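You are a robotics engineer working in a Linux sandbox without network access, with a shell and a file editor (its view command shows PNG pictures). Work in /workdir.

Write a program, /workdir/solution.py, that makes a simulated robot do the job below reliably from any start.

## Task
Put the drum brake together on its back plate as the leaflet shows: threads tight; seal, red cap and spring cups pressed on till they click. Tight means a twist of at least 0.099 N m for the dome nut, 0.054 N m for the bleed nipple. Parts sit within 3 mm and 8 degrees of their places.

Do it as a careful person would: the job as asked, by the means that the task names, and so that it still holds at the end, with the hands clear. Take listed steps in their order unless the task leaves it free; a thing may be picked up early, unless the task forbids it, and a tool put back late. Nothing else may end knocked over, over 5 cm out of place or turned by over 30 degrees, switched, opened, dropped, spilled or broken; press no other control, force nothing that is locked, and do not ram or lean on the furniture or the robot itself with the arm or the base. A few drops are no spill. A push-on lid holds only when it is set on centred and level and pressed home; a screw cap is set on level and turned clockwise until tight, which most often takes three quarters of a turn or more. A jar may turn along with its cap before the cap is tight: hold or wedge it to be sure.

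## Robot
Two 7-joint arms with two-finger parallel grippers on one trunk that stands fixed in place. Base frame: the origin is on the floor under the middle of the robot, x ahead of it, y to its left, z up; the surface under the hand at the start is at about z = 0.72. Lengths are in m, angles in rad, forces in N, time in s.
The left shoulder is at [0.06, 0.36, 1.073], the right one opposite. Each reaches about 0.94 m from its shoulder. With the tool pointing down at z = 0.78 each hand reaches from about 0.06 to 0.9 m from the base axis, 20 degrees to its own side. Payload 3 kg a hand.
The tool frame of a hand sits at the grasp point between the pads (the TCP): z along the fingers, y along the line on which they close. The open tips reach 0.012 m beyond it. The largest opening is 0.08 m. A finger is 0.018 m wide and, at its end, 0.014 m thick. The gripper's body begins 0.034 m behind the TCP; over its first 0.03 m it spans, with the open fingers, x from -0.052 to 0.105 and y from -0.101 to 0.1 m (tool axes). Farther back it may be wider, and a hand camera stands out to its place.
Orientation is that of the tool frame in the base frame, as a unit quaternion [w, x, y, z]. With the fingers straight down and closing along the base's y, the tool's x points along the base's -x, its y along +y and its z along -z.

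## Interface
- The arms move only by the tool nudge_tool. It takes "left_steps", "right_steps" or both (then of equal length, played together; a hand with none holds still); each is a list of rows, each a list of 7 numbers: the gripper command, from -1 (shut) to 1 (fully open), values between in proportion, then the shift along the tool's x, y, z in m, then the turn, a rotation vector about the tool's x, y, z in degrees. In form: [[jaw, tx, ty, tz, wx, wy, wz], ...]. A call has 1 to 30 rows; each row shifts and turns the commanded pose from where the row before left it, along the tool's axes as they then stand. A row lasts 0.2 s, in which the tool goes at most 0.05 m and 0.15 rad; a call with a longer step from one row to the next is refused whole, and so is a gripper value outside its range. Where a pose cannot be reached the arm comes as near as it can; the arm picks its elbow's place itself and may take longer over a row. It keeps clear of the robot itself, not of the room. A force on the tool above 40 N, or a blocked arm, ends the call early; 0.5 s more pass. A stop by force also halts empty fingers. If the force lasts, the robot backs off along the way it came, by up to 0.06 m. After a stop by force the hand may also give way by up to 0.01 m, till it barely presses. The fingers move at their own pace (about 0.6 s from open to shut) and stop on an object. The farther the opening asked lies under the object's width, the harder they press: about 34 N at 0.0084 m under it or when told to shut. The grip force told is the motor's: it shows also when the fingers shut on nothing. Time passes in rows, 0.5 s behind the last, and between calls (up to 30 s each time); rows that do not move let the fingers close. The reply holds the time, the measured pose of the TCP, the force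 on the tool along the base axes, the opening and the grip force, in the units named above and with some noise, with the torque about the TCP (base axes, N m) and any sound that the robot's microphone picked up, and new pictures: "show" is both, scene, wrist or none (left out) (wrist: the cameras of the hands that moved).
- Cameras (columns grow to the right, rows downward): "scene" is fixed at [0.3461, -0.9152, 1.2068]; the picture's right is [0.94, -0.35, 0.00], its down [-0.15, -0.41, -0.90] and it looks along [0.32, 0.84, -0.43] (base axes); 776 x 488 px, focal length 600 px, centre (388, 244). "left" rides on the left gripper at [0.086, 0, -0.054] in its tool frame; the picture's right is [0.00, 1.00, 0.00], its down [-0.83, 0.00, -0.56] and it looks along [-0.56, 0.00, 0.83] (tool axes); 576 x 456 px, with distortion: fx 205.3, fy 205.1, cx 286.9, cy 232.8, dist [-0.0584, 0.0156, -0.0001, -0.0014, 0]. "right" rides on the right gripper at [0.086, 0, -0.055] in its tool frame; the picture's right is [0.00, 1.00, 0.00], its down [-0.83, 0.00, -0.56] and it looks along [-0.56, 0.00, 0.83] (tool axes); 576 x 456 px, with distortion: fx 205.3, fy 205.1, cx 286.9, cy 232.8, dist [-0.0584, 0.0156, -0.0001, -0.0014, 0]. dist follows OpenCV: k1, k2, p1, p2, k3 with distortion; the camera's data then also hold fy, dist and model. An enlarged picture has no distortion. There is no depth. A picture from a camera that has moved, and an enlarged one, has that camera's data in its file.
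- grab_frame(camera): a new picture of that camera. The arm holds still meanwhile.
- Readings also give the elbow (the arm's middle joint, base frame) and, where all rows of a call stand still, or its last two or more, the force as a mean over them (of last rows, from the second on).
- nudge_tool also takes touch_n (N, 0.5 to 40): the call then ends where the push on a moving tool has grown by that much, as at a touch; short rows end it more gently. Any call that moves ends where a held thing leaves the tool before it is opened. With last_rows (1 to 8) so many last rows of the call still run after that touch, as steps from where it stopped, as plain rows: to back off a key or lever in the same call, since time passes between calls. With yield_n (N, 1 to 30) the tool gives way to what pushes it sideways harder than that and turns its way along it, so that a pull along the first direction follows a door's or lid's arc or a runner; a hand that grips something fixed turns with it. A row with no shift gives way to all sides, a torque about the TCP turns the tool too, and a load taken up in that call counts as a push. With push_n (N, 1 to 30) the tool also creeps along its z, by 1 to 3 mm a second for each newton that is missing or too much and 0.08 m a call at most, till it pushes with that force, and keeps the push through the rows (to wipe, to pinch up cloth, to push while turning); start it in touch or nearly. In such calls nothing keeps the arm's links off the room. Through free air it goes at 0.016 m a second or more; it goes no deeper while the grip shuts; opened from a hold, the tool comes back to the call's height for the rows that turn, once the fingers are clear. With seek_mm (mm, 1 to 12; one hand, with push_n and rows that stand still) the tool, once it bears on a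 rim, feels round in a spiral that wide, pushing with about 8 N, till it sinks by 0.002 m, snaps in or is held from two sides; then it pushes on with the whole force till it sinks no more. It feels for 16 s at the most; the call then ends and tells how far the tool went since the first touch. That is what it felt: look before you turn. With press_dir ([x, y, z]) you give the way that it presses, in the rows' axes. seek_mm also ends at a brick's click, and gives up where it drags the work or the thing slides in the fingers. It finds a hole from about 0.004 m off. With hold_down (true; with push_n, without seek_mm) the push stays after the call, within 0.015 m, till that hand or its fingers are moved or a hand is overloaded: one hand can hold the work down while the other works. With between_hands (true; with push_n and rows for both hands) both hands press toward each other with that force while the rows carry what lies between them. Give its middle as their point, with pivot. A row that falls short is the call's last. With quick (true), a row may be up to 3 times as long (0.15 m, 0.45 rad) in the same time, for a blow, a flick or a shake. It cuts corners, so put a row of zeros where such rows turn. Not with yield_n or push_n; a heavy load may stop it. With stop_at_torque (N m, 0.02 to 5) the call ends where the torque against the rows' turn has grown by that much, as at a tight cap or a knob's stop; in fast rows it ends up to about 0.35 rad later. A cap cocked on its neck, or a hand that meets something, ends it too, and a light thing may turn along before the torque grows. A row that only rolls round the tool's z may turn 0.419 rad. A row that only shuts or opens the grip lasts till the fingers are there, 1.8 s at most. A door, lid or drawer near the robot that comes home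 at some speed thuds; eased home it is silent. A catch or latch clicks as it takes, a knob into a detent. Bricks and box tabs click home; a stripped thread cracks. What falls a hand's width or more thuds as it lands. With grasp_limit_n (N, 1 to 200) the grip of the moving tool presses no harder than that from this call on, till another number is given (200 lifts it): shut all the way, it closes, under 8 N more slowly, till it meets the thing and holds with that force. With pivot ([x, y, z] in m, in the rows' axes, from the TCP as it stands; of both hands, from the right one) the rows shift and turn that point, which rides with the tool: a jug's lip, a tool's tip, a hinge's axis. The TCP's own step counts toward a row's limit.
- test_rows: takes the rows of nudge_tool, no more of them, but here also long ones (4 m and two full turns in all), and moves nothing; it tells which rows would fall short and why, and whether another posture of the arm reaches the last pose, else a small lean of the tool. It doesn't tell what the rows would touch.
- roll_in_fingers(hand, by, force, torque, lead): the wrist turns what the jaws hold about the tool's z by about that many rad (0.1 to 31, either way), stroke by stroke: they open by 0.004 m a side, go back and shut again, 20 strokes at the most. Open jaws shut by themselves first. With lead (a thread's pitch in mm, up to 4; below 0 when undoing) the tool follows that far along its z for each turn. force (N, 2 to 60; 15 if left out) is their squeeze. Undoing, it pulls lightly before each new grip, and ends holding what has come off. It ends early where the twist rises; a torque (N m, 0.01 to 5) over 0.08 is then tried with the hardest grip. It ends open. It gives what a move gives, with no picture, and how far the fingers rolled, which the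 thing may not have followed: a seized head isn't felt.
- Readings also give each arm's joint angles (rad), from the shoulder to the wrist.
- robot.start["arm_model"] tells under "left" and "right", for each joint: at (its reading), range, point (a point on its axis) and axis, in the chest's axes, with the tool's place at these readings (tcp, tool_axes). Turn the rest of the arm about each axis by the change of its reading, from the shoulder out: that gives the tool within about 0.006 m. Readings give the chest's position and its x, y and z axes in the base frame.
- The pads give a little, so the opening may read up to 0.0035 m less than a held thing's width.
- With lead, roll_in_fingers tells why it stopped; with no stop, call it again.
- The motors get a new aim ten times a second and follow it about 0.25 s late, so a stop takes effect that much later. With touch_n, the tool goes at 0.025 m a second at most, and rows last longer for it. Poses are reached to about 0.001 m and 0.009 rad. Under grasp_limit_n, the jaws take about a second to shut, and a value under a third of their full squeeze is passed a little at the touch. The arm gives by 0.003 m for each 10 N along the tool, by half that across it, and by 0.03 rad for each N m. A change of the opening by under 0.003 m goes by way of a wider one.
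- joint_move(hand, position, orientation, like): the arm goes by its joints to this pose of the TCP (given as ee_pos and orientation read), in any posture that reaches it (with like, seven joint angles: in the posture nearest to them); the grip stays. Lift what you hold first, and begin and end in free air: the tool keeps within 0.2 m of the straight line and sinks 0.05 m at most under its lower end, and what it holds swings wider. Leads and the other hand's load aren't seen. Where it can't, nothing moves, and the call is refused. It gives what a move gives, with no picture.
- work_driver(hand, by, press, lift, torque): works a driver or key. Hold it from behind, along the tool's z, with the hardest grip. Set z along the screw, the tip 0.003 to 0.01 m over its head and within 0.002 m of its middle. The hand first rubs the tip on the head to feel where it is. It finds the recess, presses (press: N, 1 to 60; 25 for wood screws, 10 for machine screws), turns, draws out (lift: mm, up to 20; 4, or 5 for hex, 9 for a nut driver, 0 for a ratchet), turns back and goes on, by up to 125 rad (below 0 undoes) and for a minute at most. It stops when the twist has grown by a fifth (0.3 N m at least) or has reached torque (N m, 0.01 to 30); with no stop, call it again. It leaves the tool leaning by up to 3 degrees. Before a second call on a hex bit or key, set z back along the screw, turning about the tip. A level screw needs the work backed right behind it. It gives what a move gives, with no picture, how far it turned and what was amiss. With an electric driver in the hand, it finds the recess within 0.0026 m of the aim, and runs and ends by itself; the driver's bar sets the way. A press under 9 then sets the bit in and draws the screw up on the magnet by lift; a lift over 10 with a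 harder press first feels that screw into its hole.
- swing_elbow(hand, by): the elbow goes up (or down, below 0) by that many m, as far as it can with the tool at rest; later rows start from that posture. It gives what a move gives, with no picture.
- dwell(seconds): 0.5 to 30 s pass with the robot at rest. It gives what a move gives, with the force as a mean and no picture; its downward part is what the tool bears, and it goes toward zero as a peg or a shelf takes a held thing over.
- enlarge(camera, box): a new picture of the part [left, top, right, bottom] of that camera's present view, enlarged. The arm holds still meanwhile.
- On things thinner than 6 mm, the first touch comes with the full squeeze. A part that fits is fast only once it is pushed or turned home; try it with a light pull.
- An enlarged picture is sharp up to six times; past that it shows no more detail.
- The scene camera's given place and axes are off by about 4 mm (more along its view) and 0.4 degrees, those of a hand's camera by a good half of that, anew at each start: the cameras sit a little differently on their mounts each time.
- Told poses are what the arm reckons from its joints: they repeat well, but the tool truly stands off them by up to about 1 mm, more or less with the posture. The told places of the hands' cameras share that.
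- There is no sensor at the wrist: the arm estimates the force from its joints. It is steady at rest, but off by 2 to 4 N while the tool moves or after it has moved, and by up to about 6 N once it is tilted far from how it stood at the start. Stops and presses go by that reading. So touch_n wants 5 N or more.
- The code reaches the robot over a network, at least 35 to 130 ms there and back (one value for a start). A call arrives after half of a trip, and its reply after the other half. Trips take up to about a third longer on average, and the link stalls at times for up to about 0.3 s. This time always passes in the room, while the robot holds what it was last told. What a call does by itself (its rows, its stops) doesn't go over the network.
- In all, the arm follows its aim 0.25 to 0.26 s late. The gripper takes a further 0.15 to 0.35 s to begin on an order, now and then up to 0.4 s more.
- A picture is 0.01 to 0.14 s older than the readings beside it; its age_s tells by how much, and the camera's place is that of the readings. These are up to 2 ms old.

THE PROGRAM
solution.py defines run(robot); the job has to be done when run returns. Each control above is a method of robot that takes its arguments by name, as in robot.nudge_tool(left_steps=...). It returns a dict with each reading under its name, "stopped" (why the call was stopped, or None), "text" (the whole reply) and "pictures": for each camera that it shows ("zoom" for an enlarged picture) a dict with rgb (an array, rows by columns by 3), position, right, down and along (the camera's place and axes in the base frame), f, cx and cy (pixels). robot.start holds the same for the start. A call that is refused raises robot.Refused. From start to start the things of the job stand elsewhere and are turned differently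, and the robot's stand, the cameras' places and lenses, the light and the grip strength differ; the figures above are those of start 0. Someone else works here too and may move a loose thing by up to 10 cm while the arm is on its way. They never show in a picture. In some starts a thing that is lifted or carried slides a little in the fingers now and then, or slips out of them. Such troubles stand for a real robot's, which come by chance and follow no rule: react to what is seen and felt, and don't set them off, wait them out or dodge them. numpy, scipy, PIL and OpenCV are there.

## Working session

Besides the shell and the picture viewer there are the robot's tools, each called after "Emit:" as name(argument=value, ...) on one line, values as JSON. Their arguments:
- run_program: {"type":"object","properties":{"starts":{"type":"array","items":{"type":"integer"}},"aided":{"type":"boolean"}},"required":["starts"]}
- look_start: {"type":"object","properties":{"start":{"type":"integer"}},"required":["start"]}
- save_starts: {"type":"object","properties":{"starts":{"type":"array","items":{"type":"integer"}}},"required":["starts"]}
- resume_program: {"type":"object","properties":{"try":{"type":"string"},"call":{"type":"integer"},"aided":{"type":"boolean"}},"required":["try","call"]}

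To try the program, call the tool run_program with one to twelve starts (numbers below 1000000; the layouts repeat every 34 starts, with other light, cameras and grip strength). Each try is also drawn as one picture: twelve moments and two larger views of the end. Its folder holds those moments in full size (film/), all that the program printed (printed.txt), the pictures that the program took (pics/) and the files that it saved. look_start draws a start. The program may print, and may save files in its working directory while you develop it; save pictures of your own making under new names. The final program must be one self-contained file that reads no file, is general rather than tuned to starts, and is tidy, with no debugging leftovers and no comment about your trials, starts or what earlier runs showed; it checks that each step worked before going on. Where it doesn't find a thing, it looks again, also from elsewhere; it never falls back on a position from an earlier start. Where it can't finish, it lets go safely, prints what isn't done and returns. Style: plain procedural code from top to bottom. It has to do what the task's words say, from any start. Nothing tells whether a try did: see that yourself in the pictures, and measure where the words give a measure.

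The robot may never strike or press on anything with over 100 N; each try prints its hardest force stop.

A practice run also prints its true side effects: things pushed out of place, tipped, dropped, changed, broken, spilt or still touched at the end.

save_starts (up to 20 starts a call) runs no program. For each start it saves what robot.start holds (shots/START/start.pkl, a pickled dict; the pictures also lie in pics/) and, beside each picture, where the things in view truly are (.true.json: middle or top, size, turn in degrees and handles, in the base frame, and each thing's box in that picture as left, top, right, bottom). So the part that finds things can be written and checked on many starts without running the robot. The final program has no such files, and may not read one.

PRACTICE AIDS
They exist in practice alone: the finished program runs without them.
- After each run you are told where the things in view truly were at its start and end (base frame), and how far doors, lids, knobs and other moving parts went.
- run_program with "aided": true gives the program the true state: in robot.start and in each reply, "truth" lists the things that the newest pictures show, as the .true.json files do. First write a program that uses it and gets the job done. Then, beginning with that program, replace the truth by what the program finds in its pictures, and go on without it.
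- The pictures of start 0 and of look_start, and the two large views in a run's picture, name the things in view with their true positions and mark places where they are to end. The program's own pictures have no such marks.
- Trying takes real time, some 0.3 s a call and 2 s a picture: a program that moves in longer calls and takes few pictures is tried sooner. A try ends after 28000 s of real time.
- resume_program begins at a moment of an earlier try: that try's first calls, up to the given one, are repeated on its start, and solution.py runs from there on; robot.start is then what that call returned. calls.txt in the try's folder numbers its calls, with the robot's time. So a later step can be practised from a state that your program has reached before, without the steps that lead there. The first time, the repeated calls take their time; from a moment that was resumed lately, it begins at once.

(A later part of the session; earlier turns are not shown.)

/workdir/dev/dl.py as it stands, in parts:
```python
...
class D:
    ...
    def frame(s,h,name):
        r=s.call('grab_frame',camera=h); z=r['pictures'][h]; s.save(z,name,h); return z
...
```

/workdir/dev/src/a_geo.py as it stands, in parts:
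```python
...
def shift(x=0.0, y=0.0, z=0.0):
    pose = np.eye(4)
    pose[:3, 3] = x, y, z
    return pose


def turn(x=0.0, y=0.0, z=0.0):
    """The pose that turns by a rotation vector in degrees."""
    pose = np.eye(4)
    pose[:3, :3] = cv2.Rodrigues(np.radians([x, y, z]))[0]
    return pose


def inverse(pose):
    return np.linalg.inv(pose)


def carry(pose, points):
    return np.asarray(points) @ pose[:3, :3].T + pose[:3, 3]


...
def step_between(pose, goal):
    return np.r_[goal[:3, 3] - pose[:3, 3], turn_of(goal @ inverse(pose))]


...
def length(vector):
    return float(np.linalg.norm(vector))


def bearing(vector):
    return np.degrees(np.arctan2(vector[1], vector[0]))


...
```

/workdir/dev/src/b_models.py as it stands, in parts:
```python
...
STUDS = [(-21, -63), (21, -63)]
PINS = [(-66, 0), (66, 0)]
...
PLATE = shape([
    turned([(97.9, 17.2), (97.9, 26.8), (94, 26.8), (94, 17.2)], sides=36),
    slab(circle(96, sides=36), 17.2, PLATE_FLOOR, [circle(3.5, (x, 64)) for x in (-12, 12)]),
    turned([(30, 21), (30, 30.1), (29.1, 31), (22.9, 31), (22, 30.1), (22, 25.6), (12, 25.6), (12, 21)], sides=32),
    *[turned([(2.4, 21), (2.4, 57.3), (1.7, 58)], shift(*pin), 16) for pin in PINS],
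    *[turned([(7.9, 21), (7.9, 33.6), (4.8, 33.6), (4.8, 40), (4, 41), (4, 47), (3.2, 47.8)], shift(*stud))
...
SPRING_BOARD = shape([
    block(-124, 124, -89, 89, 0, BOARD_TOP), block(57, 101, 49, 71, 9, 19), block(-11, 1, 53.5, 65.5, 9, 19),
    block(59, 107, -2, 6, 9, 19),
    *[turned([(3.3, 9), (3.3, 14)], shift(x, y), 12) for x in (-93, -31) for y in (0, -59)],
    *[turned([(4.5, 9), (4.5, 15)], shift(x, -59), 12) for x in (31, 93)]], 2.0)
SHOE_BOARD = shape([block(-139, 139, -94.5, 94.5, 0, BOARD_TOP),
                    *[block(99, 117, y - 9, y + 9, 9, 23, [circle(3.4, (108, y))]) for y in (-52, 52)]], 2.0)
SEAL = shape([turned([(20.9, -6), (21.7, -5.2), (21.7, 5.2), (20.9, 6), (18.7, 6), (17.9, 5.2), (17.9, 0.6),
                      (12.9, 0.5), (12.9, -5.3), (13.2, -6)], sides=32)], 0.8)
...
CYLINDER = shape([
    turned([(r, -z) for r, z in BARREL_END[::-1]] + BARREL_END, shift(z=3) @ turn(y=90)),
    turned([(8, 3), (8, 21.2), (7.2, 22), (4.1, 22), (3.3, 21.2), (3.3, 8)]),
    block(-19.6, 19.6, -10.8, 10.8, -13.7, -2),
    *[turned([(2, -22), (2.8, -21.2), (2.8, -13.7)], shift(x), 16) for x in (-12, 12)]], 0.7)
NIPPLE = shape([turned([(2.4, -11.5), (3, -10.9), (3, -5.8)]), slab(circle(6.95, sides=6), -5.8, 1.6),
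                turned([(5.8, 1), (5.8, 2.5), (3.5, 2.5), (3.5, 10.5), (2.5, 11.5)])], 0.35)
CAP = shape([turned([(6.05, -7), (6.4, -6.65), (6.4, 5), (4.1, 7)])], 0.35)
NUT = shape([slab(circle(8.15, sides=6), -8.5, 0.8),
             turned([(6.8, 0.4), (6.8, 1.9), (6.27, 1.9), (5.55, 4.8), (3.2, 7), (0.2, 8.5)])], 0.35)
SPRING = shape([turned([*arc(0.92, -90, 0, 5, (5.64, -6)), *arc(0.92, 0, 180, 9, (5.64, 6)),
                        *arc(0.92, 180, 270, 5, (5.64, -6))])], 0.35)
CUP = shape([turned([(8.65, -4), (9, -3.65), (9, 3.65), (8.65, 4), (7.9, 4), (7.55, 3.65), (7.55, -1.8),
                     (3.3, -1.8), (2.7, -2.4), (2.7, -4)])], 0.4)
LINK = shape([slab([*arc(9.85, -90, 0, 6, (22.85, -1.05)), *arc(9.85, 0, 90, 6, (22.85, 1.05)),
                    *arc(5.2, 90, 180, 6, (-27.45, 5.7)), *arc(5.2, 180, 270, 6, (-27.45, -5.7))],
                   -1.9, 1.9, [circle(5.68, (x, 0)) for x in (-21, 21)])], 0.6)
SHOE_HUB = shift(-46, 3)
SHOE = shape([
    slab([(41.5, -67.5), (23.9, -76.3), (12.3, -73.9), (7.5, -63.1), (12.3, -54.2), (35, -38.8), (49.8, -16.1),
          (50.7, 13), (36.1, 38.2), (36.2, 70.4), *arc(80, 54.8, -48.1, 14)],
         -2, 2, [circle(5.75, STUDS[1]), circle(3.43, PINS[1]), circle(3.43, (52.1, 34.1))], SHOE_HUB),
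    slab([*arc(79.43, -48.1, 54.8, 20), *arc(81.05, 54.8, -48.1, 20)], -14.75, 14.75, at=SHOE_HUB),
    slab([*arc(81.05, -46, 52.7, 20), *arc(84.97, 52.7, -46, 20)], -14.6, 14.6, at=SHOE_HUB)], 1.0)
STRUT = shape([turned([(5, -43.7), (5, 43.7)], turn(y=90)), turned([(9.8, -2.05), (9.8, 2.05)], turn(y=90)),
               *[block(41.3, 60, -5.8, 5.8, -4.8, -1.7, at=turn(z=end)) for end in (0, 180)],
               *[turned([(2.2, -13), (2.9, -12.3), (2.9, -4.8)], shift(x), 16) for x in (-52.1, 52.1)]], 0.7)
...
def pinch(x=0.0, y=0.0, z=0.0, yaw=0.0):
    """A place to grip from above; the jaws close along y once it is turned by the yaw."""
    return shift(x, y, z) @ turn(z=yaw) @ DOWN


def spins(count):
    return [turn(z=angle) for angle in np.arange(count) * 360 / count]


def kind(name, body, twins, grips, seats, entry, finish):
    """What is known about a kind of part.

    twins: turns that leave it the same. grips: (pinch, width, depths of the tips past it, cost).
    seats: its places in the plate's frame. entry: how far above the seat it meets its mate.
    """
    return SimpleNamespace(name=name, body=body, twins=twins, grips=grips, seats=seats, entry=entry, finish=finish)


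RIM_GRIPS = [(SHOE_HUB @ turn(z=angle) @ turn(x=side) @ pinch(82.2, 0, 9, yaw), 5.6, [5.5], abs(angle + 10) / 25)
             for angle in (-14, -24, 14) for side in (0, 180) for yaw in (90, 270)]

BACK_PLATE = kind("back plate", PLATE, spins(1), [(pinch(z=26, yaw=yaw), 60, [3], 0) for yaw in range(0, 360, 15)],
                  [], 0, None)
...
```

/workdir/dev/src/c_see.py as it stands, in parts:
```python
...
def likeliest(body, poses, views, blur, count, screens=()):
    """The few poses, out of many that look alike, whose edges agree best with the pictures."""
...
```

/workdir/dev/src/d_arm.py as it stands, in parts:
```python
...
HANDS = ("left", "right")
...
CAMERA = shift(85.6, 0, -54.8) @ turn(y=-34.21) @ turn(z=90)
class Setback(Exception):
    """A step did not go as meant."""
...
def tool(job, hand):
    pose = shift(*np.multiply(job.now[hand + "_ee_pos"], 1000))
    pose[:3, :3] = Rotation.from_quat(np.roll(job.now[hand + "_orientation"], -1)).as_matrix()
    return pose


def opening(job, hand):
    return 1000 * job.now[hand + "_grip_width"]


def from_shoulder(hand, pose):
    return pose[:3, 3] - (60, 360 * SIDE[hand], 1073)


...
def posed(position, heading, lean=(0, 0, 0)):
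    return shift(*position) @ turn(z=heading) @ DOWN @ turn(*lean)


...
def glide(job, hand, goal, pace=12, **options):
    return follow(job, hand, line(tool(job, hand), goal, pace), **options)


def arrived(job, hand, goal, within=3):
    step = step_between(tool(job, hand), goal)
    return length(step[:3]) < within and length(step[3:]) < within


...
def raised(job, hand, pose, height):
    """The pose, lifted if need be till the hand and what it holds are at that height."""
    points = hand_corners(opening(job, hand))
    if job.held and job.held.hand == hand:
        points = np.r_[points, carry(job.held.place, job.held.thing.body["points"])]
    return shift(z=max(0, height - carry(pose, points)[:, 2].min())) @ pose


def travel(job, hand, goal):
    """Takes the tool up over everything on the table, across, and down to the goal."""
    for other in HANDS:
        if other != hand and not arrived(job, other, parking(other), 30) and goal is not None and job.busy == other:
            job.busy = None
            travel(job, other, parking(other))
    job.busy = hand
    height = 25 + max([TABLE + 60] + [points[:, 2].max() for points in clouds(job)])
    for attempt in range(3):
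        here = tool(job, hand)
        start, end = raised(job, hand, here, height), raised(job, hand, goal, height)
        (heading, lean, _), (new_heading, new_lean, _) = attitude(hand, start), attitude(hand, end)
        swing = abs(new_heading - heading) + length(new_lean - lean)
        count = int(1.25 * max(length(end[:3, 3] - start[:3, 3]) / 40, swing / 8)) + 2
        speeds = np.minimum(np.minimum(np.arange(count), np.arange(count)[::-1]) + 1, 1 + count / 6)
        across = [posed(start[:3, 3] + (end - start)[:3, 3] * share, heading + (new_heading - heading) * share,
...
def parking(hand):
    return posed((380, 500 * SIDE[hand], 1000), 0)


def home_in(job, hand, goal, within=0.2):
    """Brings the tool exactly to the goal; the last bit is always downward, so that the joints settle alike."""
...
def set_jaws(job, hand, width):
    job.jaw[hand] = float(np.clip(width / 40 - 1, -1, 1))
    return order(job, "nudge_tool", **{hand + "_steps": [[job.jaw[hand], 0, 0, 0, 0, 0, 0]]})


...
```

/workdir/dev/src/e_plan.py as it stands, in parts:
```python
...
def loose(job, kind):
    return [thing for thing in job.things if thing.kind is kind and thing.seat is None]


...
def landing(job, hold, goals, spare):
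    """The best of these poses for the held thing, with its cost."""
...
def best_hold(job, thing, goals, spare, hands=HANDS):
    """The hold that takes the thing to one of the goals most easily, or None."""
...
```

```bash
cd /workdir/dev; python3 - <<'E'
p='src/b_models.py'; s=open(p).read()
s=s.replace('''def kind(name, body, twins, grips, seats, entry, finish):
    """What is known about a kind of part.

    twins: turns that leave it the same. grips: (pinch, width, depths of the tips past it, cost).
    seats: its places in the plate's frame. entry: how far above the seat it meets its mate.
    """
    return SimpleNamespace(name=name, body=body, twins=twins, grips=grips, seats=seats, entry=entry, finish=finish)
''','''def kind(name, body, twins, grips, seats=(), entry=0, onto=None, socket=None, click=False, thread=None):
    """What is known about a kind of part.

    twins: turns that leave it the same. grips: (pinch, width, depths of the tips past it, cost).
    seats: its places in the plate's frame. entry: how far above the seat it meets its mate.
    onto, socket: the part that it goes into, if not the plate, and where. thread: (pitch, torque).
    """
    return SimpleNamespace(**locals())
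''')
i=s.index('BACK_PLATE = ')
s=s[:i]+'''BACK_PLATE = kind("back plate", PLATE, spins(1), [(pinch(z=26, yaw=yaw), 60, [3], 0) for yaw in range(0, 360, 15)])

STEPS = [
    kind("hub seal", SEAL, spins(24), [(pinch(z=3.5), 43.4, [3], 0)], [shift(z=31.6)], 5.4, click=True),
    kind("wheel cylinder", CYLINDER, spins(2), [(pinch(z=3), 26, [7], 0), (pinch(z=3, yaw=90), 68, [6], 3)],
         [shift(0, 64, 34.7)], 8.3),
    kind("bleed nipple", NIPPLE, spins(6), [(pinch(z=-1.5), 12, [2.8], 0), (pinch(z=-1.5, yaw=30), 14, [2.8], 3)],
         [shift(0, 64, 62.5)], 5.7, CYLINDER, (0, 0, 22), thread=(1.0, 0.075)),
    kind("dust cap", CAP, spins(24), [(pinch(), 12.8, [5, 3.5], 0)], [shift(0, 64, 72)], 9, CYLINDER, (0, 0, 22),
         click=True),
    kind("brake shoe", SHOE, spins(1), RIM_GRIPS,
         [shift(z=35.8) @ turn(y=side) @ inverse(SHOE_HUB) for side in (0, 180)], 24.2),
    kind("anchor link", LINK, [np.eye(4), turn(x=180)], [(pinch(yaw=yaw), 22, [4, 1.2], 0) for yaw in (0, 180)],
         [shift(0, -63, 39.8)], 10),
    kind("dome nut", NUT, spins(6), [(pinch(z=-3.5), 14, [3.5], 0), (pinch(z=-3.5, yaw=30), 16.3, [3.5], 3)],
         [shift(*stud, 50.3) for stud in STUDS], 6, thread=(1.25, 0.13)),
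    kind("adjuster strut", STRUT, spins(2), [(pinch(yaw=90), 4, [-5.5], 0)], [shift(0, 34.1, 42.6)], 8.2,
         SHOE, carry(SHOE_HUB, (52.1, 34.1, 0))),
    kind("steady spring", SPRING, [spin @ turn(y=end) for spin in spins(24) for end in (0, 180)],
         [(pinch(z=1), 13, [4], 0)], [shift(*pin, 44.8) for pin in PINS], 20.2),
    kind("spring cup", CUP, spins(24), [(pinch(), 18, [3], 0)], [shift(*pin, 56) for pin in PINS], 6, click=True)]
'''
open(p,'w').write(s)
p='src/d_arm.py'; s=open(p).read()
s=s.replace('''    for other in HANDS:
        if other != hand and not arrived(job, other, parking(other), 30) and goal is not None and job.busy == other:
            job.busy = None
            travel(job, other, parking(other))
    job.busy = hand
''','''    if job.busy not in (None, hand):
        travel(job, job.busy, parking(job.busy))
    job.busy = hand
''')
open(p,'w').write(s)
E
cat > src/f_watch.py <<'E'

# ---------------------------------------------------------------- checking where things are

SURE = 0.4


def top_of(thing):
    return carry(thing.pose, thing.body["cloud"])[:, 2].max()


def screens_for(job, thing):
    return [(other.body, other.pose) for other in job.things if other is not thing and other.kind
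            and length(other.pose[:3, 3] - thing.pose[:3, 3]) < other.body["radius"] + thing.body["radius"] + 30]


def refit(job, thing, views, give, families):
    """Fits the thing from its believed pose and from the likeliest of each family of other poses."""
    screens = screens_for(job, thing)
    starts = [thing.pose] + [pose for family in families for pose in likeliest(thing.body, family, views, 0.7, 2, screens)]
    fits = [fit(thing.body, pose, views, give, 1.5, screens) for pose in starts]
    return max(fits, key=lambda found: found[1])


def grid(reach, pitch):
    steps = np.arange(-reach, reach + 0.01, pitch)
    return [(a, b) for a in steps for b in steps]


def trial_spins(thing):
    """Turns about its own axis that make the thing look different."""
    count = len(thing.kind.twins)
    return [0] if count > 6 else [-20, 0, 20] if count == 6 else [-3, 0, 3]


def sight(job, hand, thing, within=6):
    """Looks at a resting thing from close by and corrects its pose; tells whether it is there."""
    view = look(job, hand, thing.pose[:3, 3], 2 * (thing.body["radius"] + within) + 10)
    tilt = 0.3 if abs(thing.pose[2, :3]).max() > 0.9999 else 3
    families = [[shift(x, y) @ thing.pose @ turn(z=spin) for x, y in grid(within, 1)] for spin in trial_spins(thing)]
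    pose, met = refit(job, thing, [view], [3, 3, 0.6, tilt, tilt, 6], families)
    if met > SURE:
        thing.pose = pose
    return met > SURE


def sight_held(job, view):
    """Corrects the pose of the held thing in the fingers; tells whether it is there."""
    held = job.held
    thing, here = held.thing, tool(job, held.hand)
    thing.pose = here @ held.place
    families = [[here @ shift(x, 0, z) @ held.place @ turn(z=spin) for x, z in grid(4, 0.8)]
                for spin in (trial_spins(thing) if len(thing.kind.twins) == 6 else [0])]
    axes = np.kron(np.eye(2), here[:3, :3])
    pose, met = refit(job, thing, [view], axes @ np.diag(np.square([1.5, 0.5, 0.7, 2, 4, 4])) @ axes.T, families)
    if met > SURE:
        thing.pose, held.place = pose, inverse(here) @ pose
    return met > SURE


def move_plate(job, pose):
    job.plate.pose = pose
    for thing in job.things:
        if thing.seat is not None:
            thing.pose = pose @ thing.seat


def sight_plate(job, views, within=4):
    """Corrects the pose of the plate and of all that is on it; tells whether it is there."""
    if job.held:
        job.held.thing.pose = tool(job, job.held.hand) @ job.held.place
    family = [shift(x, y) @ job.plate.pose for x, y in grid(within, 1)]
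    pose, met = refit(job, job.plate, views, [3, 3, 1, 0.3, 0.3, 3], [family])
    if met > SURE:
        move_plate(job, pose)
    return met > SURE


def sight_seated(job, thing, views):
    pose, met = refit(job, thing, views, [1, 1, 0.3, 0.5, 0.5, 1.5], [])
    if met > SURE:
        thing.pose, thing.seat = pose, inverse(job.plate.pose) @ pose
    return met > SURE


def mates(job, kind):
    return [thing for thing in job.things if thing.seat is not None and thing.body is kind.onto]


def seat_pose(job, kind, seat):
    """Where the seat is, given the play of the parts that it lies in."""
    pose = job.plate.pose @ seat
    sockets = np.array([carry(mate.pose, kind.socket) for mate in mates(job, kind)])
    if len(sockets) == 2:
        pose = pose @ turn(z=(bearing(sockets[0] - sockets[1]) - bearing(pose[:3, 0]) + 90) % 180 - 90)
    if len(sockets):
        pose[:2, 3] = sockets.mean(0)[:2]
    return pose
E
cat > src/h_handle.py <<'E'

# ---------------------------------------------------------------- handling


class Lost(Setback):
    """A thing is not where it was."""


def grip_on(job, hand, choose):
    """Looks at a thing from close by and shuts the fingers on it, by the hold that `choose` gives."""
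    for _ in range(4):
        hold = choose(hand)
        if hold is None:
            raise Setback("there is no way to take hold")
        thing, hand, before = hold.thing, hold.hand, hold.thing.pose
        set_jaws(job, hand, hold.wide)
        travel(job, hand, raised(job, hand, shift(z=12) @ hold.pose, min(top_of(thing), hold.pose[2, 3]) + 8))
        if not sight(job, hand, thing):
            raise Lost(f"the {thing.kind.name} is not where it was")
        step = step_between(before, thing.pose)
        if length(step[:3]) < 2.5 and length(step[3:]) < 4:
            break
    goal = thing.pose @ hold.twin @ inverse(hold.place)
    home_in(job, hand, shift(z=tool(job, hand)[2, 3] - goal[2, 3] - 2) @ goal, 0.4)
    if descend(job, hand, tool(job, hand)[2, 3] - goal[2, 3], 3, 8)["stopped"]:
        raise Setback(f"the fingers met something on their way to the {thing.kind.name}")
    set_jaws(job, hand, 0)
    if not -4.5 < opening(job, hand) - hold.width < 2.5:
        raise Setback(f"the grip on the {thing.kind.name} is not right")
    pinched = thing.pose @ hold.twin
    hold.place = inverse(tool(job, hand)) @ pinched
    hold.place[1, 3] += (inverse(goal) @ tool(job, hand))[1, 3]
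    return hold


def descend(job, hand, depth, pace, touch):
    return glide(job, hand, shift(z=-depth) @ tool(job, hand), pace, touch_n=touch)


def ascend(job, hand, height, pace=6):
    return glide(job, hand, shift(z=height) @ tool(job, hand), pace)


def look_held(job):
    held = job.held
    middle = (tool(job, held.hand) @ held.place)[:3, 3]
    return look(job, held.hand, middle, 2 * held.thing.body["radius"] + 26)


def take(job, thing, goals, spare):
    """Picks the thing up so that it can be set down at one of the goals."""
    job.held = hold = grip_on(job, None, lambda hand: best_hold(job, thing, goals, spare, [hand] if hand else HANDS))
    ascend(job, hold.hand, 22, 4)
    check_held(job)


def check_held(job, view=None):
    held = job.held
    if opening(job, held.hand) < held.width - 4.5 or not sight_held(job, view or look_held(job)):
        raise Lost(f"the {held.thing.kind.name} is not in the fingers")


def release(job):
    held, job.held = job.held, None
    held.thing.pose = tool(job, held.hand) @ held.place
    set_jaws(job, held.hand, held.width + 6)


def line_up(job, seat):
    """Brings the held part just over its seat by sight, and returns the part's pose at the seat."""
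    held = job.held
    hand, kind = held.hand, held.thing.kind
    goals = [seat_pose(job, kind, seat) @ twin for twin in kind.twins]
    cost, goal = landing(job, held, goals, 12)
    if goal is None or cost == np.inf:
        raise Setback(f"the {kind.name} cannot be set in as it is held")
    twin = inverse(seat_pose(job, kind, seat)) @ goal
    travel(job, hand, shift(z=kind.entry + 12) @ goal @ inverse(held.place))
    for attempt in range(5):
        near = look_held(job)
        wide = look(job, hand, carry(job.plate.pose, (0, 0, 30)), 210)
        check_held(job, near)
        if not sight_plate(job, [wide, near]):
            raise Lost("the back plate is not where it was")
        for mate in mates(job, kind):
            sight_seated(job, mate, [wide, near])
        goal = seat_pose(job, kind, seat) @ twin
        above = shift(z=kind.entry + 3) @ goal @ inverse(held.place)
        error = step_between(tool(job, hand), above)
        if attempt and length(error[:2]) < 0.3 and length(error[3:]) < 2:
            break
        home_in(job, hand, above)
        if attempt and length(error[:2]) < 1 and length(error[3:]) < 3:
            break
    return goal


def height_over(job, goal):
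    return (tool(job, job.held.hand) @ job.held.place)[2, 3] - goal[2, 3]


def downward(job, hand):
    return [float(v) for v in -tool(job, hand)[2, :3]]


def press(job, hand, force, rows=8, **options):
    return order(job, "nudge_tool", **{hand + "_steps": [[job.jaw[hand], 0, 0, 0, 0, 0, 0]] * rows},
                 push_n=force, press_dir=downward(job, hand), **options)


def install(job, thing, seat):
    kind = thing.kind
    take(job, thing, [seat_pose(job, kind, seat) @ twin for twin in kind.twins], 25)
    hand = job.held.hand
    goal = line_up(job, seat)
    reply = descend(job, hand, height_over(job, goal) + 3, 1, 6)
    print('   over', height_over(job, goal))
    if kind.click:
        for force in 10, 15, 20, 25, 30:
            if "click" in reply["text"]:
                break
            reply = press(job, hand, force)
            print('   over', height_over(job, goal))
    elif kind.thread:
        for _ in range(3):
            reply = order(job, "roll_in_fingers", hand=hand, by=31, force=15, torque=kind.thread[1], lead=kind.thread[0])
            print('   over', height_over(job, goal))
            if "twist" in reply["text"]:
                break
    elif height_over(job, goal) > 2:
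        press(job, hand, 8, seek_mm=4)
        print('   over', height_over(job, goal))
    release(job)
    thing.seat = inverse(job.plate.pose) @ goal
    thing.pose = goal
    ascend(job, hand, 25)
    sight(job, hand, thing, 2)
    print('   seated', step_between(goal, thing.pose).round(2))
    thing.pose = goal
E
cat > src/k_run.py <<'E'

# ---------------------------------------------------------------- the job


def drag(job, target):
    """Slides the plate over the table by its boss."""
    plate = job.plate
    way = np.r_[target - plate.pose[:2, 3], 0]
    hold = grip_on(job, None, lambda hand: best_hold(job, plate, [shift(*way) @ plate.pose], 10, [hand] if hand else HANDS))
    glide(job, hold.hand, shift(*way) @ tool(job, hold.hand), 6)
    plate.pose = tool(job, hold.hand) @ hold.place
    set_jaws(job, hold.hand, hold.wide)
    ascend(job, hold.hand, 40)
    sight(job, hold.hand, plate)


def run(robot):
    job = SimpleNamespace(robot=robot, now=dict(robot.start), jaw=dict(left=1, right=1), held=None, busy=None,
                          camera=dict(left=CAMERA, right=CAMERA), things=[], shunned=lambda hand, pose: 0)
    for hand in HANDS:
        job.busy = None
        travel(job, hand, parking(hand))
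        calibrate(job, hand)
    survey(job)
    for kind in STEPS:
        for seat in kind.seats:
            things = [thing for thing in loose(job, kind) if len(kind.twins) > 1 or (thing.pose[2, 2] > 0) == (seat[2, 2] > 0)]
            try:
                install(job, things[0], seat)
            except Setback as trouble:
                print(trouble)
                job.held = None
                set_jaws(job, job.busy, 40)
                ascend(job, job.busy, 40)
    travel(job, job.busy, parking(job.busy))
E
cat > hook.py <<'E'

# ======== dev hook
import pickle as _pk, time as _tm, sys as _sys, re as _re
np.set_printoptions(precision=2,suppress=True,linewidth=200)
_log=open('log.txt','w'); _n=[0]; _seen=[]; _J=[None]
def _say(*a):
    print(*a,file=_log,flush=True)
_print=print
def print(*a,**k):
    if 'file' in k: return _print(*a,**k)
    _print(*a,**k); _say('##',*a)
_order=order
def order(job,control,**k):
    _J[0]=job; t=_tm.time()
    try: r=_order(job,control,**k)
    except Exception as e:
        _say('REFUSED',control,repr(e)[:300]); raise
    _n[0]+=1
    h=k.get('hand') or k.get('camera') or ('left' if 'left_steps' in k else 'right' if 'right_steps' in k else job.busy)
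    if control not in('enlarge','grab_frame') and h in HANDS:
        o={a:(b if not a.endswith('steps') else len(b)) for a,b in k.items() if a not in('press_dir','hand')}
        extra=[l for l in r['text'].split('\n') if not _re.match(r'(left|right)_|time:|chest',l)]
        _say(f'c{_n[0]} t{r.get("time",0):.0f} {control[:5]}',' '.join(f'{a}={b}' for a,b in o.items()),tool(job,h)[:3,3],'F',np.array(job.now[h+'_force']).round(1),f'w{opening(job,h):.1f}',' | '.join(extra)[:330])
    return r
_look=look
def look(job,hand,point,size):
    v=_look(job,hand,point,size); v['id']=_n[0]
    _pk.dump(dict({k:x for k,x in v.items() if k not in('image','screens')},tool=tool(job,hand),open=opening(job,hand),hand=hand,things=[(t.kind.name if t.kind else None,t.pose,t.seat is not None) for t in job.things],truth=job.now.get('truth')),open(f'v{_n[0]:04d}.pkl','wb'))
    return v
_refit=refit
def refit(job,thing,views,give,families,*a,**k):
    t=_tm.time(); pose,met=_refit(job,thing,views,give,families,*a,**k)
    _say(f'   fit {thing.kind.name} v{[v["id"] for v in views]} {_sys._getframe(1).f_code.co_name} met {met:.2f} step',step_between(thing.pose,pose),'at',pose[:3,3],f'{_tm.time()-t:.1f}s')
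    with open('fits.pkl','ab') as f: _pk.dump(dict(name=thing.kind.name,ids=[v['id'] for v in views],before=thing.pose,pose=pose,met=met,by=_sys._getframe(1).f_code.co_name),f)
    return pose,met
_calibrate=calibrate
def calibrate(job,hand):
    ok=_calibrate(job,hand); _say('calib',hand,ok,step_between(CAMERA,job.camera[hand])); return ok
_install=install
def install(job,thing,seat):
    print('==',thing.kind.name,thing.pose[:3,3].round(),'call',_n[0]); return _install(job,thing,seat)
E
cat > aided.py <<'E'

def _thing_of(t):
    KIND={'brake back plate':BACK_PLATE,**{k.name:k for k in STEPS}}
    c=np.array(t['centre'])*1e3; n=t['name']
    if n in('spring board','shoe board'): return SimpleNamespace(kind=None,body=SPRING_BOARD if n[1]=='p' else SHOE_BOARD,pose=shift(c[0],c[1],720)@turn(z=t['yaw']),seat=None)
    if n not in KIND: return None
    k=KIND[n]
    if k is BACK_PLATE: c[2]=720
    P=[shift(*c)@turn(z=t['yaw'])@turn(x=s*t['tilt']) for s in (1,-1)]
    return SimpleNamespace(kind=k,body=k.body,pose=P[0],seat=None,alt=P[1])
def survey(job):
    job.things=[x for x in map(_thing_of,job.robot.start['truth']) if x]
    job.plate=loose(job,BACK_PLATE)[0]
    for t in job.things:
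        if t.kind and t.kind.name=='adjuster strut' and abs(t.pose[2,2])<.99:
            h=min(HANDS,key=lambda h:length(from_shoulder(h,t.pose)))
            travel(job,h,posed(t.pose[:3,3]+[-20,0,70],0)); v=look(job,h,t.pose[:3,3],150)
            t.pose=max([fit(t.body,p,[v],[3,3,3,8,8,8],3) for p in (t.pose,t.alt)],key=lambda f:f[1])[0]
    if DRAG is not None: drag(job,job.plate.pose[:2,3]+DRAG(job))
def DRAG(job):
    return np.array([-15.,50])
E
cat > build.py <<'E'
import sys,glob
s=''.join(open(f).read() for f in sorted(glob.glob('/workdir/dev/src/*.py')))
for x in sys.argv[1:]: s+=open(f'/workdir/dev/{x}.py').read()
open('/workdir/solution.py','w').write(s); compile(s,'solution','exec'); print(len(s.split('\n')),'lines')
E
python3 build.py hook aided
```

```text
1066 lines
```

Emit:
run_program(starts=[0], aided=true)

```text
start 0: the program ran to its end; ended at 580 s after 300 calls; force stops 0; side effects: none; picture: runs/011_start0/film.png
truly, at the start (base frame, m): brake back plate middle [0.681, -0.092, 0.75], turned 95.0 degrees; brake shoe middle [0.576, 0.311, 0.744], turned 84.0 degrees; steady spring middle [0.655, -0.332, 0.736], turned -26.0 degrees; brake shoe middle [0.566, 0.219, 0.744], turned -96.0 degrees; steady spring middle [0.483, -0.062, 0.727], turned -6.0 degrees; adjuster strut middle [0.531, 0.04, 0.729], turned 19.0 degrees; anchor link middle [0.594, -0.449, 0.741], turned -92.0 degrees; wheel cylinder middle [0.467, -0.205, 0.742], turned -165.0 degrees; dome nut middle [0.483, -0.148, 0.728], turned 121.0 degrees; spring cup middle [0.536, -0.395, 0.739], turned -92.0 degrees; dome nut middle [0.645, -0.263, 0.737], turned 8.0 degrees; spring cup middle [0.534, -0.457, 0.739], turned -92.0 degrees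; bleed nipple middle [0.448, -0.385, 0.731], turned -38.0 degrees; dust cap middle [0.809, -0.448, 0.727], turned -2.0 degrees; hub seal middle [0.444, -0.011, 0.726], turned 166.0 degrees; spring board middle [0.597, -0.366, 0.729], turned -92.0 degrees
truly, at the end (base frame, m): brake back plate middle [0.699, -0.059, 0.75], turned 124.0 degrees; brake shoe middle [0.727, -0.095, 0.757], turned -55.0 degrees; steady spring middle [0.655, -0.332, 0.736], turned -26.0 degrees; brake shoe middle [0.675, -0.02, 0.757], turned 124.0 degrees; steady spring middle [0.483, -0.062, 0.727], turned -6.0 degrees; adjuster strut middle [0.63, -0.048, 0.774], turned -98.0 degrees; anchor link middle [0.751, -0.023, 0.761], turned 125.0 degrees; wheel cylinder middle [0.646, -0.094, 0.756], turned -56.0 degrees; dome nut middle [0.763, -0.041, 0.773], turned -177.0 degrees; spring cup middle [0.663, -0.084, 0.746], turned -133.0 degrees; dome nut middle [0.726, -0.027, 0.749], turned -62.0 degrees; spring cup middle [0.534, -0.457, 0.739], turned -92.0 degrees; bleed nipple middle [0.46, -0.409, 0.726], turned -166.0 degrees; dust cap middle [0.692, -0.11, 0.748], turned -72.0 degrees; hub seal middle [0.397, -0.031, 0.726], turned 58.0 degrees; spring board middle [0.597, -0.366, 0.729], turned -92.0 degrees
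== hub seal [444. -11. 726.] call 21
the grip on the hub seal is not right
== wheel cylinder [ 467. -205.  742.] call 33
   over 0.9242593035937716
   seated [-0.06  0.15  0.85 -0.1   0.04 -0.12]
== bleed nipple [ 448. -385.  731.] call 60
the bleed nipple cannot be set in as it is held
== dust cap [ 809. -448.  727.] call 73
   over -2.762453598117986
   over -8.462471761520078
   over -8.462471761520078
   over -8.55819814388201
   over -9.256017584789788
   over -9.756017584789674
   seated [ 0.  0.  0. -0.  0.  0.]
== brake shoe [566. 219. 744.] call 108
   over 0.45661118780162724
   seated [ 0.46 -0.71  0.11 -0.04 -0.21  0.14]
== brake shoe [576. 311. 744.] call 141
   over 0.6032669604335297
   seated [-0.51 -0.01  0.22 -0.04 -0.22  0.05]
== anchor link [ 594. -449.  741.] call 178
   over 0.2115079177978032
   seated [-0.49  0.01  0.52 -0.16  0.08  0.4 ]
== dome nut [ 483. -148.  728.] call 212
   over 5.534615416098518
   over 2.417916401750176
   over 0.14100881777335417
   over 0.14100881777335417
   seated [ 0.  0.  0. -0.  0.  0.]
== dome nut [ 645. -263.  737.] call 247
the back plate is not where it was
== adjuster strut [533.  42. 729.] call 262
the back plate is not where it was
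== steady spring [ 655. -332.  736.] call 276
there is no way to take hold
== steady spring [ 655. -332.  736.] call 278
there is no way to take hold
== spring cup [ 536. -395.  739.] call 280
the back plate is not where it was
== spring cup [ 673. -113.  793.] call 294
the spring cup is not where it was
```

```bash
cd /workdir/runs/011_start0; cut -c1-260 log.txt | sed -n '1,75p'
```

```text
c1 t5 nudge left_steps=21 [ 380.5  499.5 1000.2] F [ 0.6 -0.8 -1. ] w79.9 left joints allow a turn about the tool's z of: [4.014, -3.316]
calib left True [-3.65  3.57 -0.15  0.09  0.22 -0.  ]
c4 t8 nudge right_steps=9 [ 379.  -500.1  999.6] F [-0.5  2.2  0.3] w79.9 right joints allow a turn about the tool's z of: [3.316, -4.014]
calib right True [-1.38 -0.42 -1.86 -0.18  0.18 -0.12]
c7 t10 nudge right_steps=4 [ 380.4 -499.4 1000.8] F [-0.7 -0.1 -0.8] w79.9 right joints allow a turn about the tool's z of: [3.316, -4.014]
c8 t14 nudge left_steps=19 [509.7  39.4 799. ] F [-1.3  0.2 -0.4] w79.9 left joints allow a turn about the tool's z of: [4.887, -2.094]
c10 t16 nudge right_steps=1 [ 380.5 -499.3 1000.6] F [-0.6  0.4 -0.2] w72.0 right joints allow a turn about the tool's z of: [3.316, -4.014]
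c11 t20 nudge left_steps=20 [382.8 501.3 999.5] F [-0.4  0.  -0.6] w79.9 left joints allow a turn about the tool's z of: [4.014, -3.316]
c12 t22 nudge left_steps=4 [380.  499.4 999.8] F [ 0.3 -0.6 -0.6] w79.9 left joints allow a turn about the tool's z of: [4.014, -3.316]
c13 t27 nudge right_steps=22 [680.7 -92.6 774.3] F [-2.7  1.2  1.5] w72.0 right joints allow a turn about the tool's z of: [3.316, -3.316]
   fit back plate v[14] sight met 0.77 step [-0.84 -0.02 -1.46 -0.2   0.11 -0.29] at [680.16 -92.02 718.54] 0.4s
c15 t28 nudge right_steps=3 [680.2 -92.  772.5] F [-1.1 -0.4  0.5] w72.0 right joints allow a turn about the tool's z of: [3.316, -3.491]
c16 t30 nudge right_steps=7 touch_n=8 [679.9 -92.  754. ] F [ 0.2 -1.1  2.3] w72.0 right joints allow a turn about the tool's z of: [3.142, -3.491]
c17 t32 nudge right_steps=1 [680.  -92.3 754.1] F [-0.2 -0.3  3. ] w59.3 right joints allow a turn about the tool's z of: [3.142, -3.491]
c18 t35 nudge right_steps=9 [667.2 -46.1 753.8] F [ 1.5 -8.6  4. ] w59.0 right joints allow a turn about the tool's z of: [3.142, -3.491]
c19 t36 nudge right_steps=1 [667.2 -46.1 753.8] F [ 0.2 -1.1  1.2] w72.0 right joints allow a turn about the tool's z of: [3.142, -3.491]
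c20 t38 nudge right_steps=7 [665.4 -41.7 793.6] F [-0.3  0.8 -0.6] w72.0 right joints allow a turn about the tool's z of: [3.142, -3.491]
   fit back plate v[21] sight met 0.79 step [ 0.15 -0.26  1.05  0.13 -0.27 -1.16] at [667.3  -46.18 719.29] 0.4s
## == hub seal [444. -11. 726.] call 21
c22 t40 nudge right_steps=1 [665.4 -41.8 793.4] F [0.1 0.6 0. ] w55.0 right joints allow a turn about the tool's z of: [3.142, -3.491]
c23 t44 nudge right_steps=14 [444.   -9.8 751.3] F [-1.8 -0.2  2.8] w55.0 right joints allow a turn about the tool's z of: [3.665, -3.491]
   fit hub seal v[24] sight met 0.74 step [-0.23  0.11 -1.2  -0.02  0.09  0.58] at [443.77 -10.89 724.8 ] 0.1s
c25 t45 nudge right_steps=3 [443.5 -11.4 749.1] F [-2.2 -0.5  2.7] w55.0 right joints allow a turn about the tool's z of: [3.665, -3.491]
c26 t46 nudge right_steps=3 [443.8 -10.5 750.1] F [-0.8  0.   1.6] w55.0 right joints allow a turn about the tool's z of: [3.665, -3.491]
c27 t48 nudge right_steps=3 [443.8 -10.9 748.6] F [-1.5  0.2  1.7] w55.0 right joints allow a turn about the tool's z of: [3.665, -3.491]
c28 t49 nudge right_steps=3 [444.4 -11.2 749.8] F [-0.9 -0.4  0.2] w55.0 right joints allow a turn about the tool's z of: [3.665, -3.491]
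c29 t50 nudge right_steps=3 [443.8 -10.8 749. ] F [0.2 0.6 2.9] w55.0 right joints allow a turn about the tool's z of: [3.665, -3.491]
c30 t52 nudge right_steps=4 touch_n=8 [443.3 -11.2 737.1] F [-1.   0.2  1.9] w55.0 right joints allow a turn about the tool's z of: [3.665, -3.491]
c31 t53 nudge right_steps=1 [443.2 -11.1 737.5] F [-0.7 -0.3  1.1] w20.9 right joints allow a turn about the tool's z of: [3.665, -3.491]
## the grip on the hub seal is not right
c32 t54 nudge right_steps=1 [443.2 -11.2 737.5] F [-0.4 -0.4  0.8] w40.1 right joints allow a turn about the tool's z of: [3.665, -3.491]
c33 t56 nudge right_steps=7 [443.6 -10.9 777.6] F [-2.2 -0.6 -1.3] w40.3 right joints allow a turn about the tool's z of: [3.665, -3.491]
## == wheel cylinder [ 467. -205.  742.] call 33
c34 t58 nudge right_steps=1 [443.7 -11.  777.5] F [-2.2 -1.1  0.6] w37.2 right joints allow a turn about the tool's z of: [3.665, -3.491]
c35 t64 nudge right_steps=25 [ 466.7 -205.1  770.1] F [-0.4  0.2  1.9] w37.2 right joints allow a turn about the tool's z of: [2.793, -4.538]
   fit wheel cylinder v[36] sight met 0.72 step [-0.39 -0.46 -1.06 -0.13  0.31  0.29] at [ 466.61 -205.46  740.94] 0.4s
c37 t65 nudge right_steps=3 [ 466.6 -205.2  767.8] F [-0.8 -0.6  2.2] w37.2 right joints allow a turn about the tool's z of: [2.793, -4.538]
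c38 t67 nudge right_steps=7 touch_n=8 [ 466.7 -205.2  749.4] F [-1.  -1.   2.7] w37.2 right joints allow a turn about the tool's z of: [2.793, -4.538]
c39 t68 nudge right_steps=1 [ 466.6 -205.1  749.4] F [-0.5 -0.2  1.8] w25.2 right joints allow a turn about the tool's z of: [2.793, -4.538]
c40 t70 nudge right_steps=6 [ 466.1 -205.8  771.2] F [ 0.  -1.1 -2.9] w25.2 right joints allow a turn about the tool's z of: [2.793, -4.538]
   fit wheel cylinder v[41] sight_held met 0.72 step [-0.13 -0.03  0.01  0.03  0.12 -0.24] at [ 465.89 -205.86  762.75] 0.2s
c42 t75 nudge right_steps=21 [603.3 -48.8 782.1] F [ 0.7  0.  -0.1] w25.2 right joints allow a turn about the tool's z of: [3.665, -3.142]
   fit wheel cylinder v[43] sight_held met 0.62 step [ 0.04 -0.09  0.02  0.09 -0.06 -0.04] at [603.36 -49.11 773.66] 0.2s
   fit back plate v[44, 43] sight_plate met 0.73 step [-0.44  0.29  0.11  0.09 -0.2  -0.05] at [666.86 -45.89 719.4 ] 0.3s
c45 t77 nudge right_steps=3 [603.3 -49.1 774.2] F [-1.6 -0.6 -0.2] w25.2 right joints allow a turn about the tool's z of: [3.665, -3.142]
c46 t78 nudge right_steps=3 [603.3 -49.  773.7] F [-0.4  0.6 -0.5] w25.2 right joints allow a turn about the tool's z of: [3.665, -3.142]
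c47 t80 nudge right_steps=3 [603.  -50.1 773.3] F [ 0.3  0.6 -0.6] w25.2 right joints allow a turn about the tool's z of: [3.665, -3.142]
c48 t81 nudge right_steps=3 [602.3 -48.5 774.5] F [-0.9 -0.8 -1.6] w25.2 right joints allow a turn about the tool's z of: [3.665, -3.142]
c49 t82 nudge right_steps=3 [603.5 -49.1 773.1] F [-1.   0.6 -0.7] w25.2 right joints allow a turn about the tool's z of: [3.665, -3.142]
c50 t83 nudge right_steps=3 [602.5 -48.9 774. ] F [-0.8 -0.7 -1.9] w25.2 right joints allow a turn about the tool's z of: [3.665, -3.142]
   fit wheel cylinder v[51] sight_held met 0.62 step [-0.03 -0.06  0.02 -0.09  0.12  0.04] at [602.54 -49.21 765.58] 0.2s
   fit back plate v[52, 51] sight_plate met 0.70 step [ 0.11 -0.35 -0.12 -0.07  0.02 -0.03] at [666.97 -46.24 719.28] 0.4s
c53 t85 nudge right_steps=3 [603.  -50.2 773.7] F [-0.4  0.7  0. ] w25.2 right joints allow a turn about the tool's z of: [3.665, -3.142]
c54 t86 nudge right_steps=3 [602.8 -48.6 773.8] F [-0.8  1.3 -1.6] w25.2 right joints allow a turn about the tool's z of: [3.665, -3.142]
c55 t88 nudge right_steps=3 [603.2 -49.6 773.9] F [-2.1  0.4 -0.3] w25.2 right joints allow a turn about the tool's z of: [3.665, -3.142]
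c56 t89 nudge right_steps=3 [603.2 -49.4 773.3] F [-1.9  0.5 -1.3] w25.2 right joints allow a turn about the tool's z of: [3.665, -3.142]
c57 t92 nudge right_steps=14 touch_n=6 [603.  -49.5 763.3] F [-0.6 -0.8 -0.5] w25.2 right joints allow a turn about the tool's z of: [3.665, -3.142] | stopped in row 14 (right hand): the force on the tool changed by as much as was asked; the commanded pose now
##    over 0.9242593035937716
c58 t94 nudge right_steps=1 [603.1 -49.5 763.5] F [-0.8 -1.4  1.3] w32.4 right joints allow a turn about the tool's z of: [3.665, -3.142]
c59 t95 nudge right_steps=5 [602.8 -49.4 788.1] F [ 0.   0.8 -0.9] w32.4 right joints allow a turn about the tool's z of: [3.665, -3.142]
   fit wheel cylinder v[60] sight met 0.59 step [-0.06  0.15  0.85 -0.1   0.04 -0.12] at [602.99 -49.54 754.81] 0.4s
##    seated [-0.06  0.15  0.85 -0.1   0.04 -0.12]
## == bleed nipple [ 448. -385.  731.] call 60
c61 t97 nudge right_steps=1 [603.  -49.4 788.2] F [-0.2  1.2 -1.1] w24.2 right joints allow a turn about the tool's z of: [3.665, -3.142]
c62 t101 nudge right_steps=18 [ 447.9 -385.2  758.2] F [-1.5 -0.6  1.2] w24.2 right joints allow a turn about the tool's z of: [3.316, -4.014]
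   fit bleed nipple v[63] sight met 0.79 step [-0.26 -0.37 -0.45  0.13 -0.2  -0.43] at [ 447.74 -385.37  730.55] 0.9s
c64 t103 nudge right_steps=3 [ 448.1 -385.1  756.3] F [-0.7  0.   0.8] w24.2 right joints allow a turn about the tool's z of: [3.316, -4.014]
c65 t104 nudge right_steps=3 [ 447.3 -385.2  756.5] F [-0.8 -0.3  2.6] w24.2 right joints allow a turn about the tool's z of: [3.316, -4.014]
c66 t106 nudge right_steps=3 [ 447.1 -385.3  756. ] F [-1.8  0.1  2.2] w24.2 right joints allow a turn about the tool's z of: [3.316, -4.014]
c67 t107 nudge right_steps=3 [ 447.7 -385.3  756.4] F [-0.1  0.4 -0.6] w24.2 right joints allow a turn about the tool's z of: [3.316, -4.014]
c68 t109 nudge right_steps=7 touch_n=8 [ 448.5 -385.3  737.8] F [-1.   0.4  2.4] w24.2 right joints allow a turn about the tool's z of: [3.491, -4.189]
c69 t110 nudge right_steps=1 [ 448.4 -385.3  737.8] F [-0.5  0.3  1.7] w11.3 right joints allow a turn about the tool's z of: [3.491, -4.189]
c70 t112 nudge right_steps=6 [ 448.2 -385.6  760.1] F [-0.6  0.1 -1.3] w11.3 right joints allow a turn about the tool's z of: [3.316, -4.014]
   fit bleed nipple v[71] sight_held met 0.70 step [ 0.16  0.04  0.86 -1.7  -1.13 -0.09] at [ 447.78 -385.79  753.71] 0.8s
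## the bleed nipple cannot be set in as it is held
```

```bash
cd /workdir/dev; sed -i "s/r'(left|right)_|time:|chest'/r'(left|right)(_| joints allow)|time:|chest'/" hook.py; cd ../runs/011_start0; sed -E 's/(left|right) joints allow a turn about the tool.s z of: \[[^]]*\]( \| )?//' log.txt | grep -v 'steps=3 \[' | awk '/== anchor/{p=1} /== adjuster/{p=0} p' | cut -c1-330 | tail -42; grep -E 'sight_plate|sight_held|sight_seated' log.txt | cut -c1-60 | awk '{printf "%s ", $2" "$3" "$(NF-3)" "$(NF-2)" "$(NF-1)";"}' | cut -c1-100
```

```text
c211 t355 nudge right_steps=5 [729.9 -42.4 792. ] F [-0.6 -0.8 -2. ] w27.8 
   fit anchor link v[212] sight met 0.69 step [-0.49  0.01  0.52 -0.16  0.08  0.4 ] at [729.57 -42.5  759.42] 0.4s
##    seated [-0.49  0.01  0.52 -0.16  0.08  0.4 ]
## == dome nut [ 483. -148.  728.] call 212
c213 t357 nudge right_steps=1 [730.  -42.4 792. ] F [ 0.1 -1.  -1.3] w25.9 
c214 t361 nudge right_steps=18 [ 483.4 -148.5  753.9] F [ 0.  -0.4  1.6] w25.9 
   fit dome nut v[215] sight met 0.75 step [-0.7   0.52 -0.26 -0.01  0.09 -0.69] at [ 482.3  -147.48  727.74] 0.4s
c220 t368 nudge right_steps=6 touch_n=8 [ 482.6 -147.9  734.3] F [-0.3  0.   2.7] w25.9 
c221 t370 nudge right_steps=1 [ 482.5 -148.   734.3] F [-0.2 -0.6  2.3] w13.4 
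c222 t372 nudge right_steps=6 [ 482.4 -148.2  757. ] F [ 0.8  0.  -1.4] w13.4 
   fit dome nut v[223] sight_held met 0.69 step [ 0.16  0.24 -0.43 -0.05 -0.    0.22] at [ 482.74 -147.65  750.01] 0.3s
c224 t376 nudge right_steps=18 [731.1 -62.2 794.1] F [-0.4 -0.2  2.1] w13.4 
   fit dome nut v[225] sight_held met 0.63 step [-0.03  0.16 -0.12 -0.17  0.18  0.3 ] at [731.05 -61.41 786.99] 0.3s
   fit back plate v[226, 225] sight_plate met 0.64 step [-0.32  0.5  -0.03 -0.18  0.13 -0.01] at [666.76 -45.49 719.2 ] 0.3s
   fit dome nut v[233] sight_held met 0.64 step [-0.01  0.28 -0.2   0.16 -0.1  -0.16] at [731.27 -62.67 777.89] 0.5s
   fit back plate v[234, 233] sight_plate met 0.62 step [ 0.28 -0.32  0.35  0.08 -0.02  0.17] at [667.04 -45.81 719.55] 0.4s
c241 t394 nudge right_steps=12 touch_n=6 [731.1 -63.9 782.4] F [-0.8  1.6  0.5] w13.4 stopped in row 4 (right hand): the force on the tool changed by as much as was asked; the commanded pose now lies on the row's line, as far along as the tool got
##    over 5.534615416098518
c242 t457 roll_ by=31 force=15 torque=0.13 lead=1.25 [731.1 -64.3 779.3] F [-0.7  0.   1.1] w22.6 fingers rolled: 18.85 | strokes: 7
##    over 2.417916401750176
c243 t489 roll_ by=31 force=15 torque=0.13 lead=1.25 [730.3 -64.9 777. ] F [-0.4  0.1  1.6] w0.5 fingers rolled: 0.0 | strokes: 0 | stopped: the grip shut on nothing
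##    over 0.14100881777335417
c244 t491 roll_ by=31 force=15 torque=0.13 lead=1.25 [730.3 -64.9 777. ] F [-0.8 -0.1  1.6] w0.5 fingers rolled: 0.0 | strokes: 0 | stopped: the jaws are shut, and hold nothing
##    over 0.14100881777335417
c245 t493 nudge right_steps=1 [730.3 -64.9 777. ] F [-0.8 -0.2  1.2] w20.4 
c246 t494 nudge right_steps=5 [730.5 -65.2 802.1] F [-0.3 -1.  -1. ] w20.4 
   fit dome nut v[247] sight met 0.11 step [-1.47 -1.61 -0.4  -0.01 -0.02 -9.86] at [729.92 -64.67 769.15] 0.3s
##    seated [ 0.  0.  0. -0.  0.  0.]
## == dome nut [ 645. -263.  737.] call 247
c248 t496 nudge right_steps=1 [730.5 -64.9 802. ] F [-0.8 -1.2 -0.5] w26.4 
c249 t499 nudge right_steps=14 [ 645.  -262.9  763.1] F [0.5 0.8 1.6] w26.4 
   fit dome nut v[250] sight met 0.65 step [ 0.08  1.08 -0.57 -0.03  0.04 -0.28] at [ 645.08 -261.92  736.43] 0.2s
c254 t505 nudge right_steps=7 touch_n=8 [ 645.3 -261.3  743.3] F [-0.9  0.3  1.6] w26.4 
c255 t506 nudge right_steps=1 [ 645.3 -261.4  743.4] F [-0.7  0.4  1.4] w13.4 
c256 t508 nudge right_steps=6 [ 645.3 -261.8  765.2] F [-0.2 -1.7 -1.4] w13.4 
   fit dome nut v[257] sight_held met 0.64 step [ 0.07 -0.   -0.14  0.    0.    0.04] at [ 645.16 -262.32  758.09] 0.2s
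c258 t512 nudge right_steps=16 [729.  -20.5 795.1] F [-0.5 -0.2  2.1] w13.4 
   fit dome nut v[259] sight_held met 0.66 step [-0.01  0.04 -0.08 -0.41 -0.17 -0.07] at [729.07 -20.98 787.91] 0.3s
   fit back plate v[260, 259] sight_plate met 0.13 step [-3.78  2.88 -0.36  0.01 -0.02  0.58] at [663.26 -42.93 719.19] 0.2s
## the back plate is not where it was
c261 t515 nudge right_steps=1 [729.  -20.7 795.2] F [ 0.1 -0.3  1.7] w40.3 
c262 t517 nudge right_steps=7 [729.4 -21.5 834.5] F [ 0.5  0.2 -0.3] w40.3 
wheel cylinder met 0.72 step; wheel cylinder 0.62 step [; back plate met 0.73 step; wheel cylinder m
```

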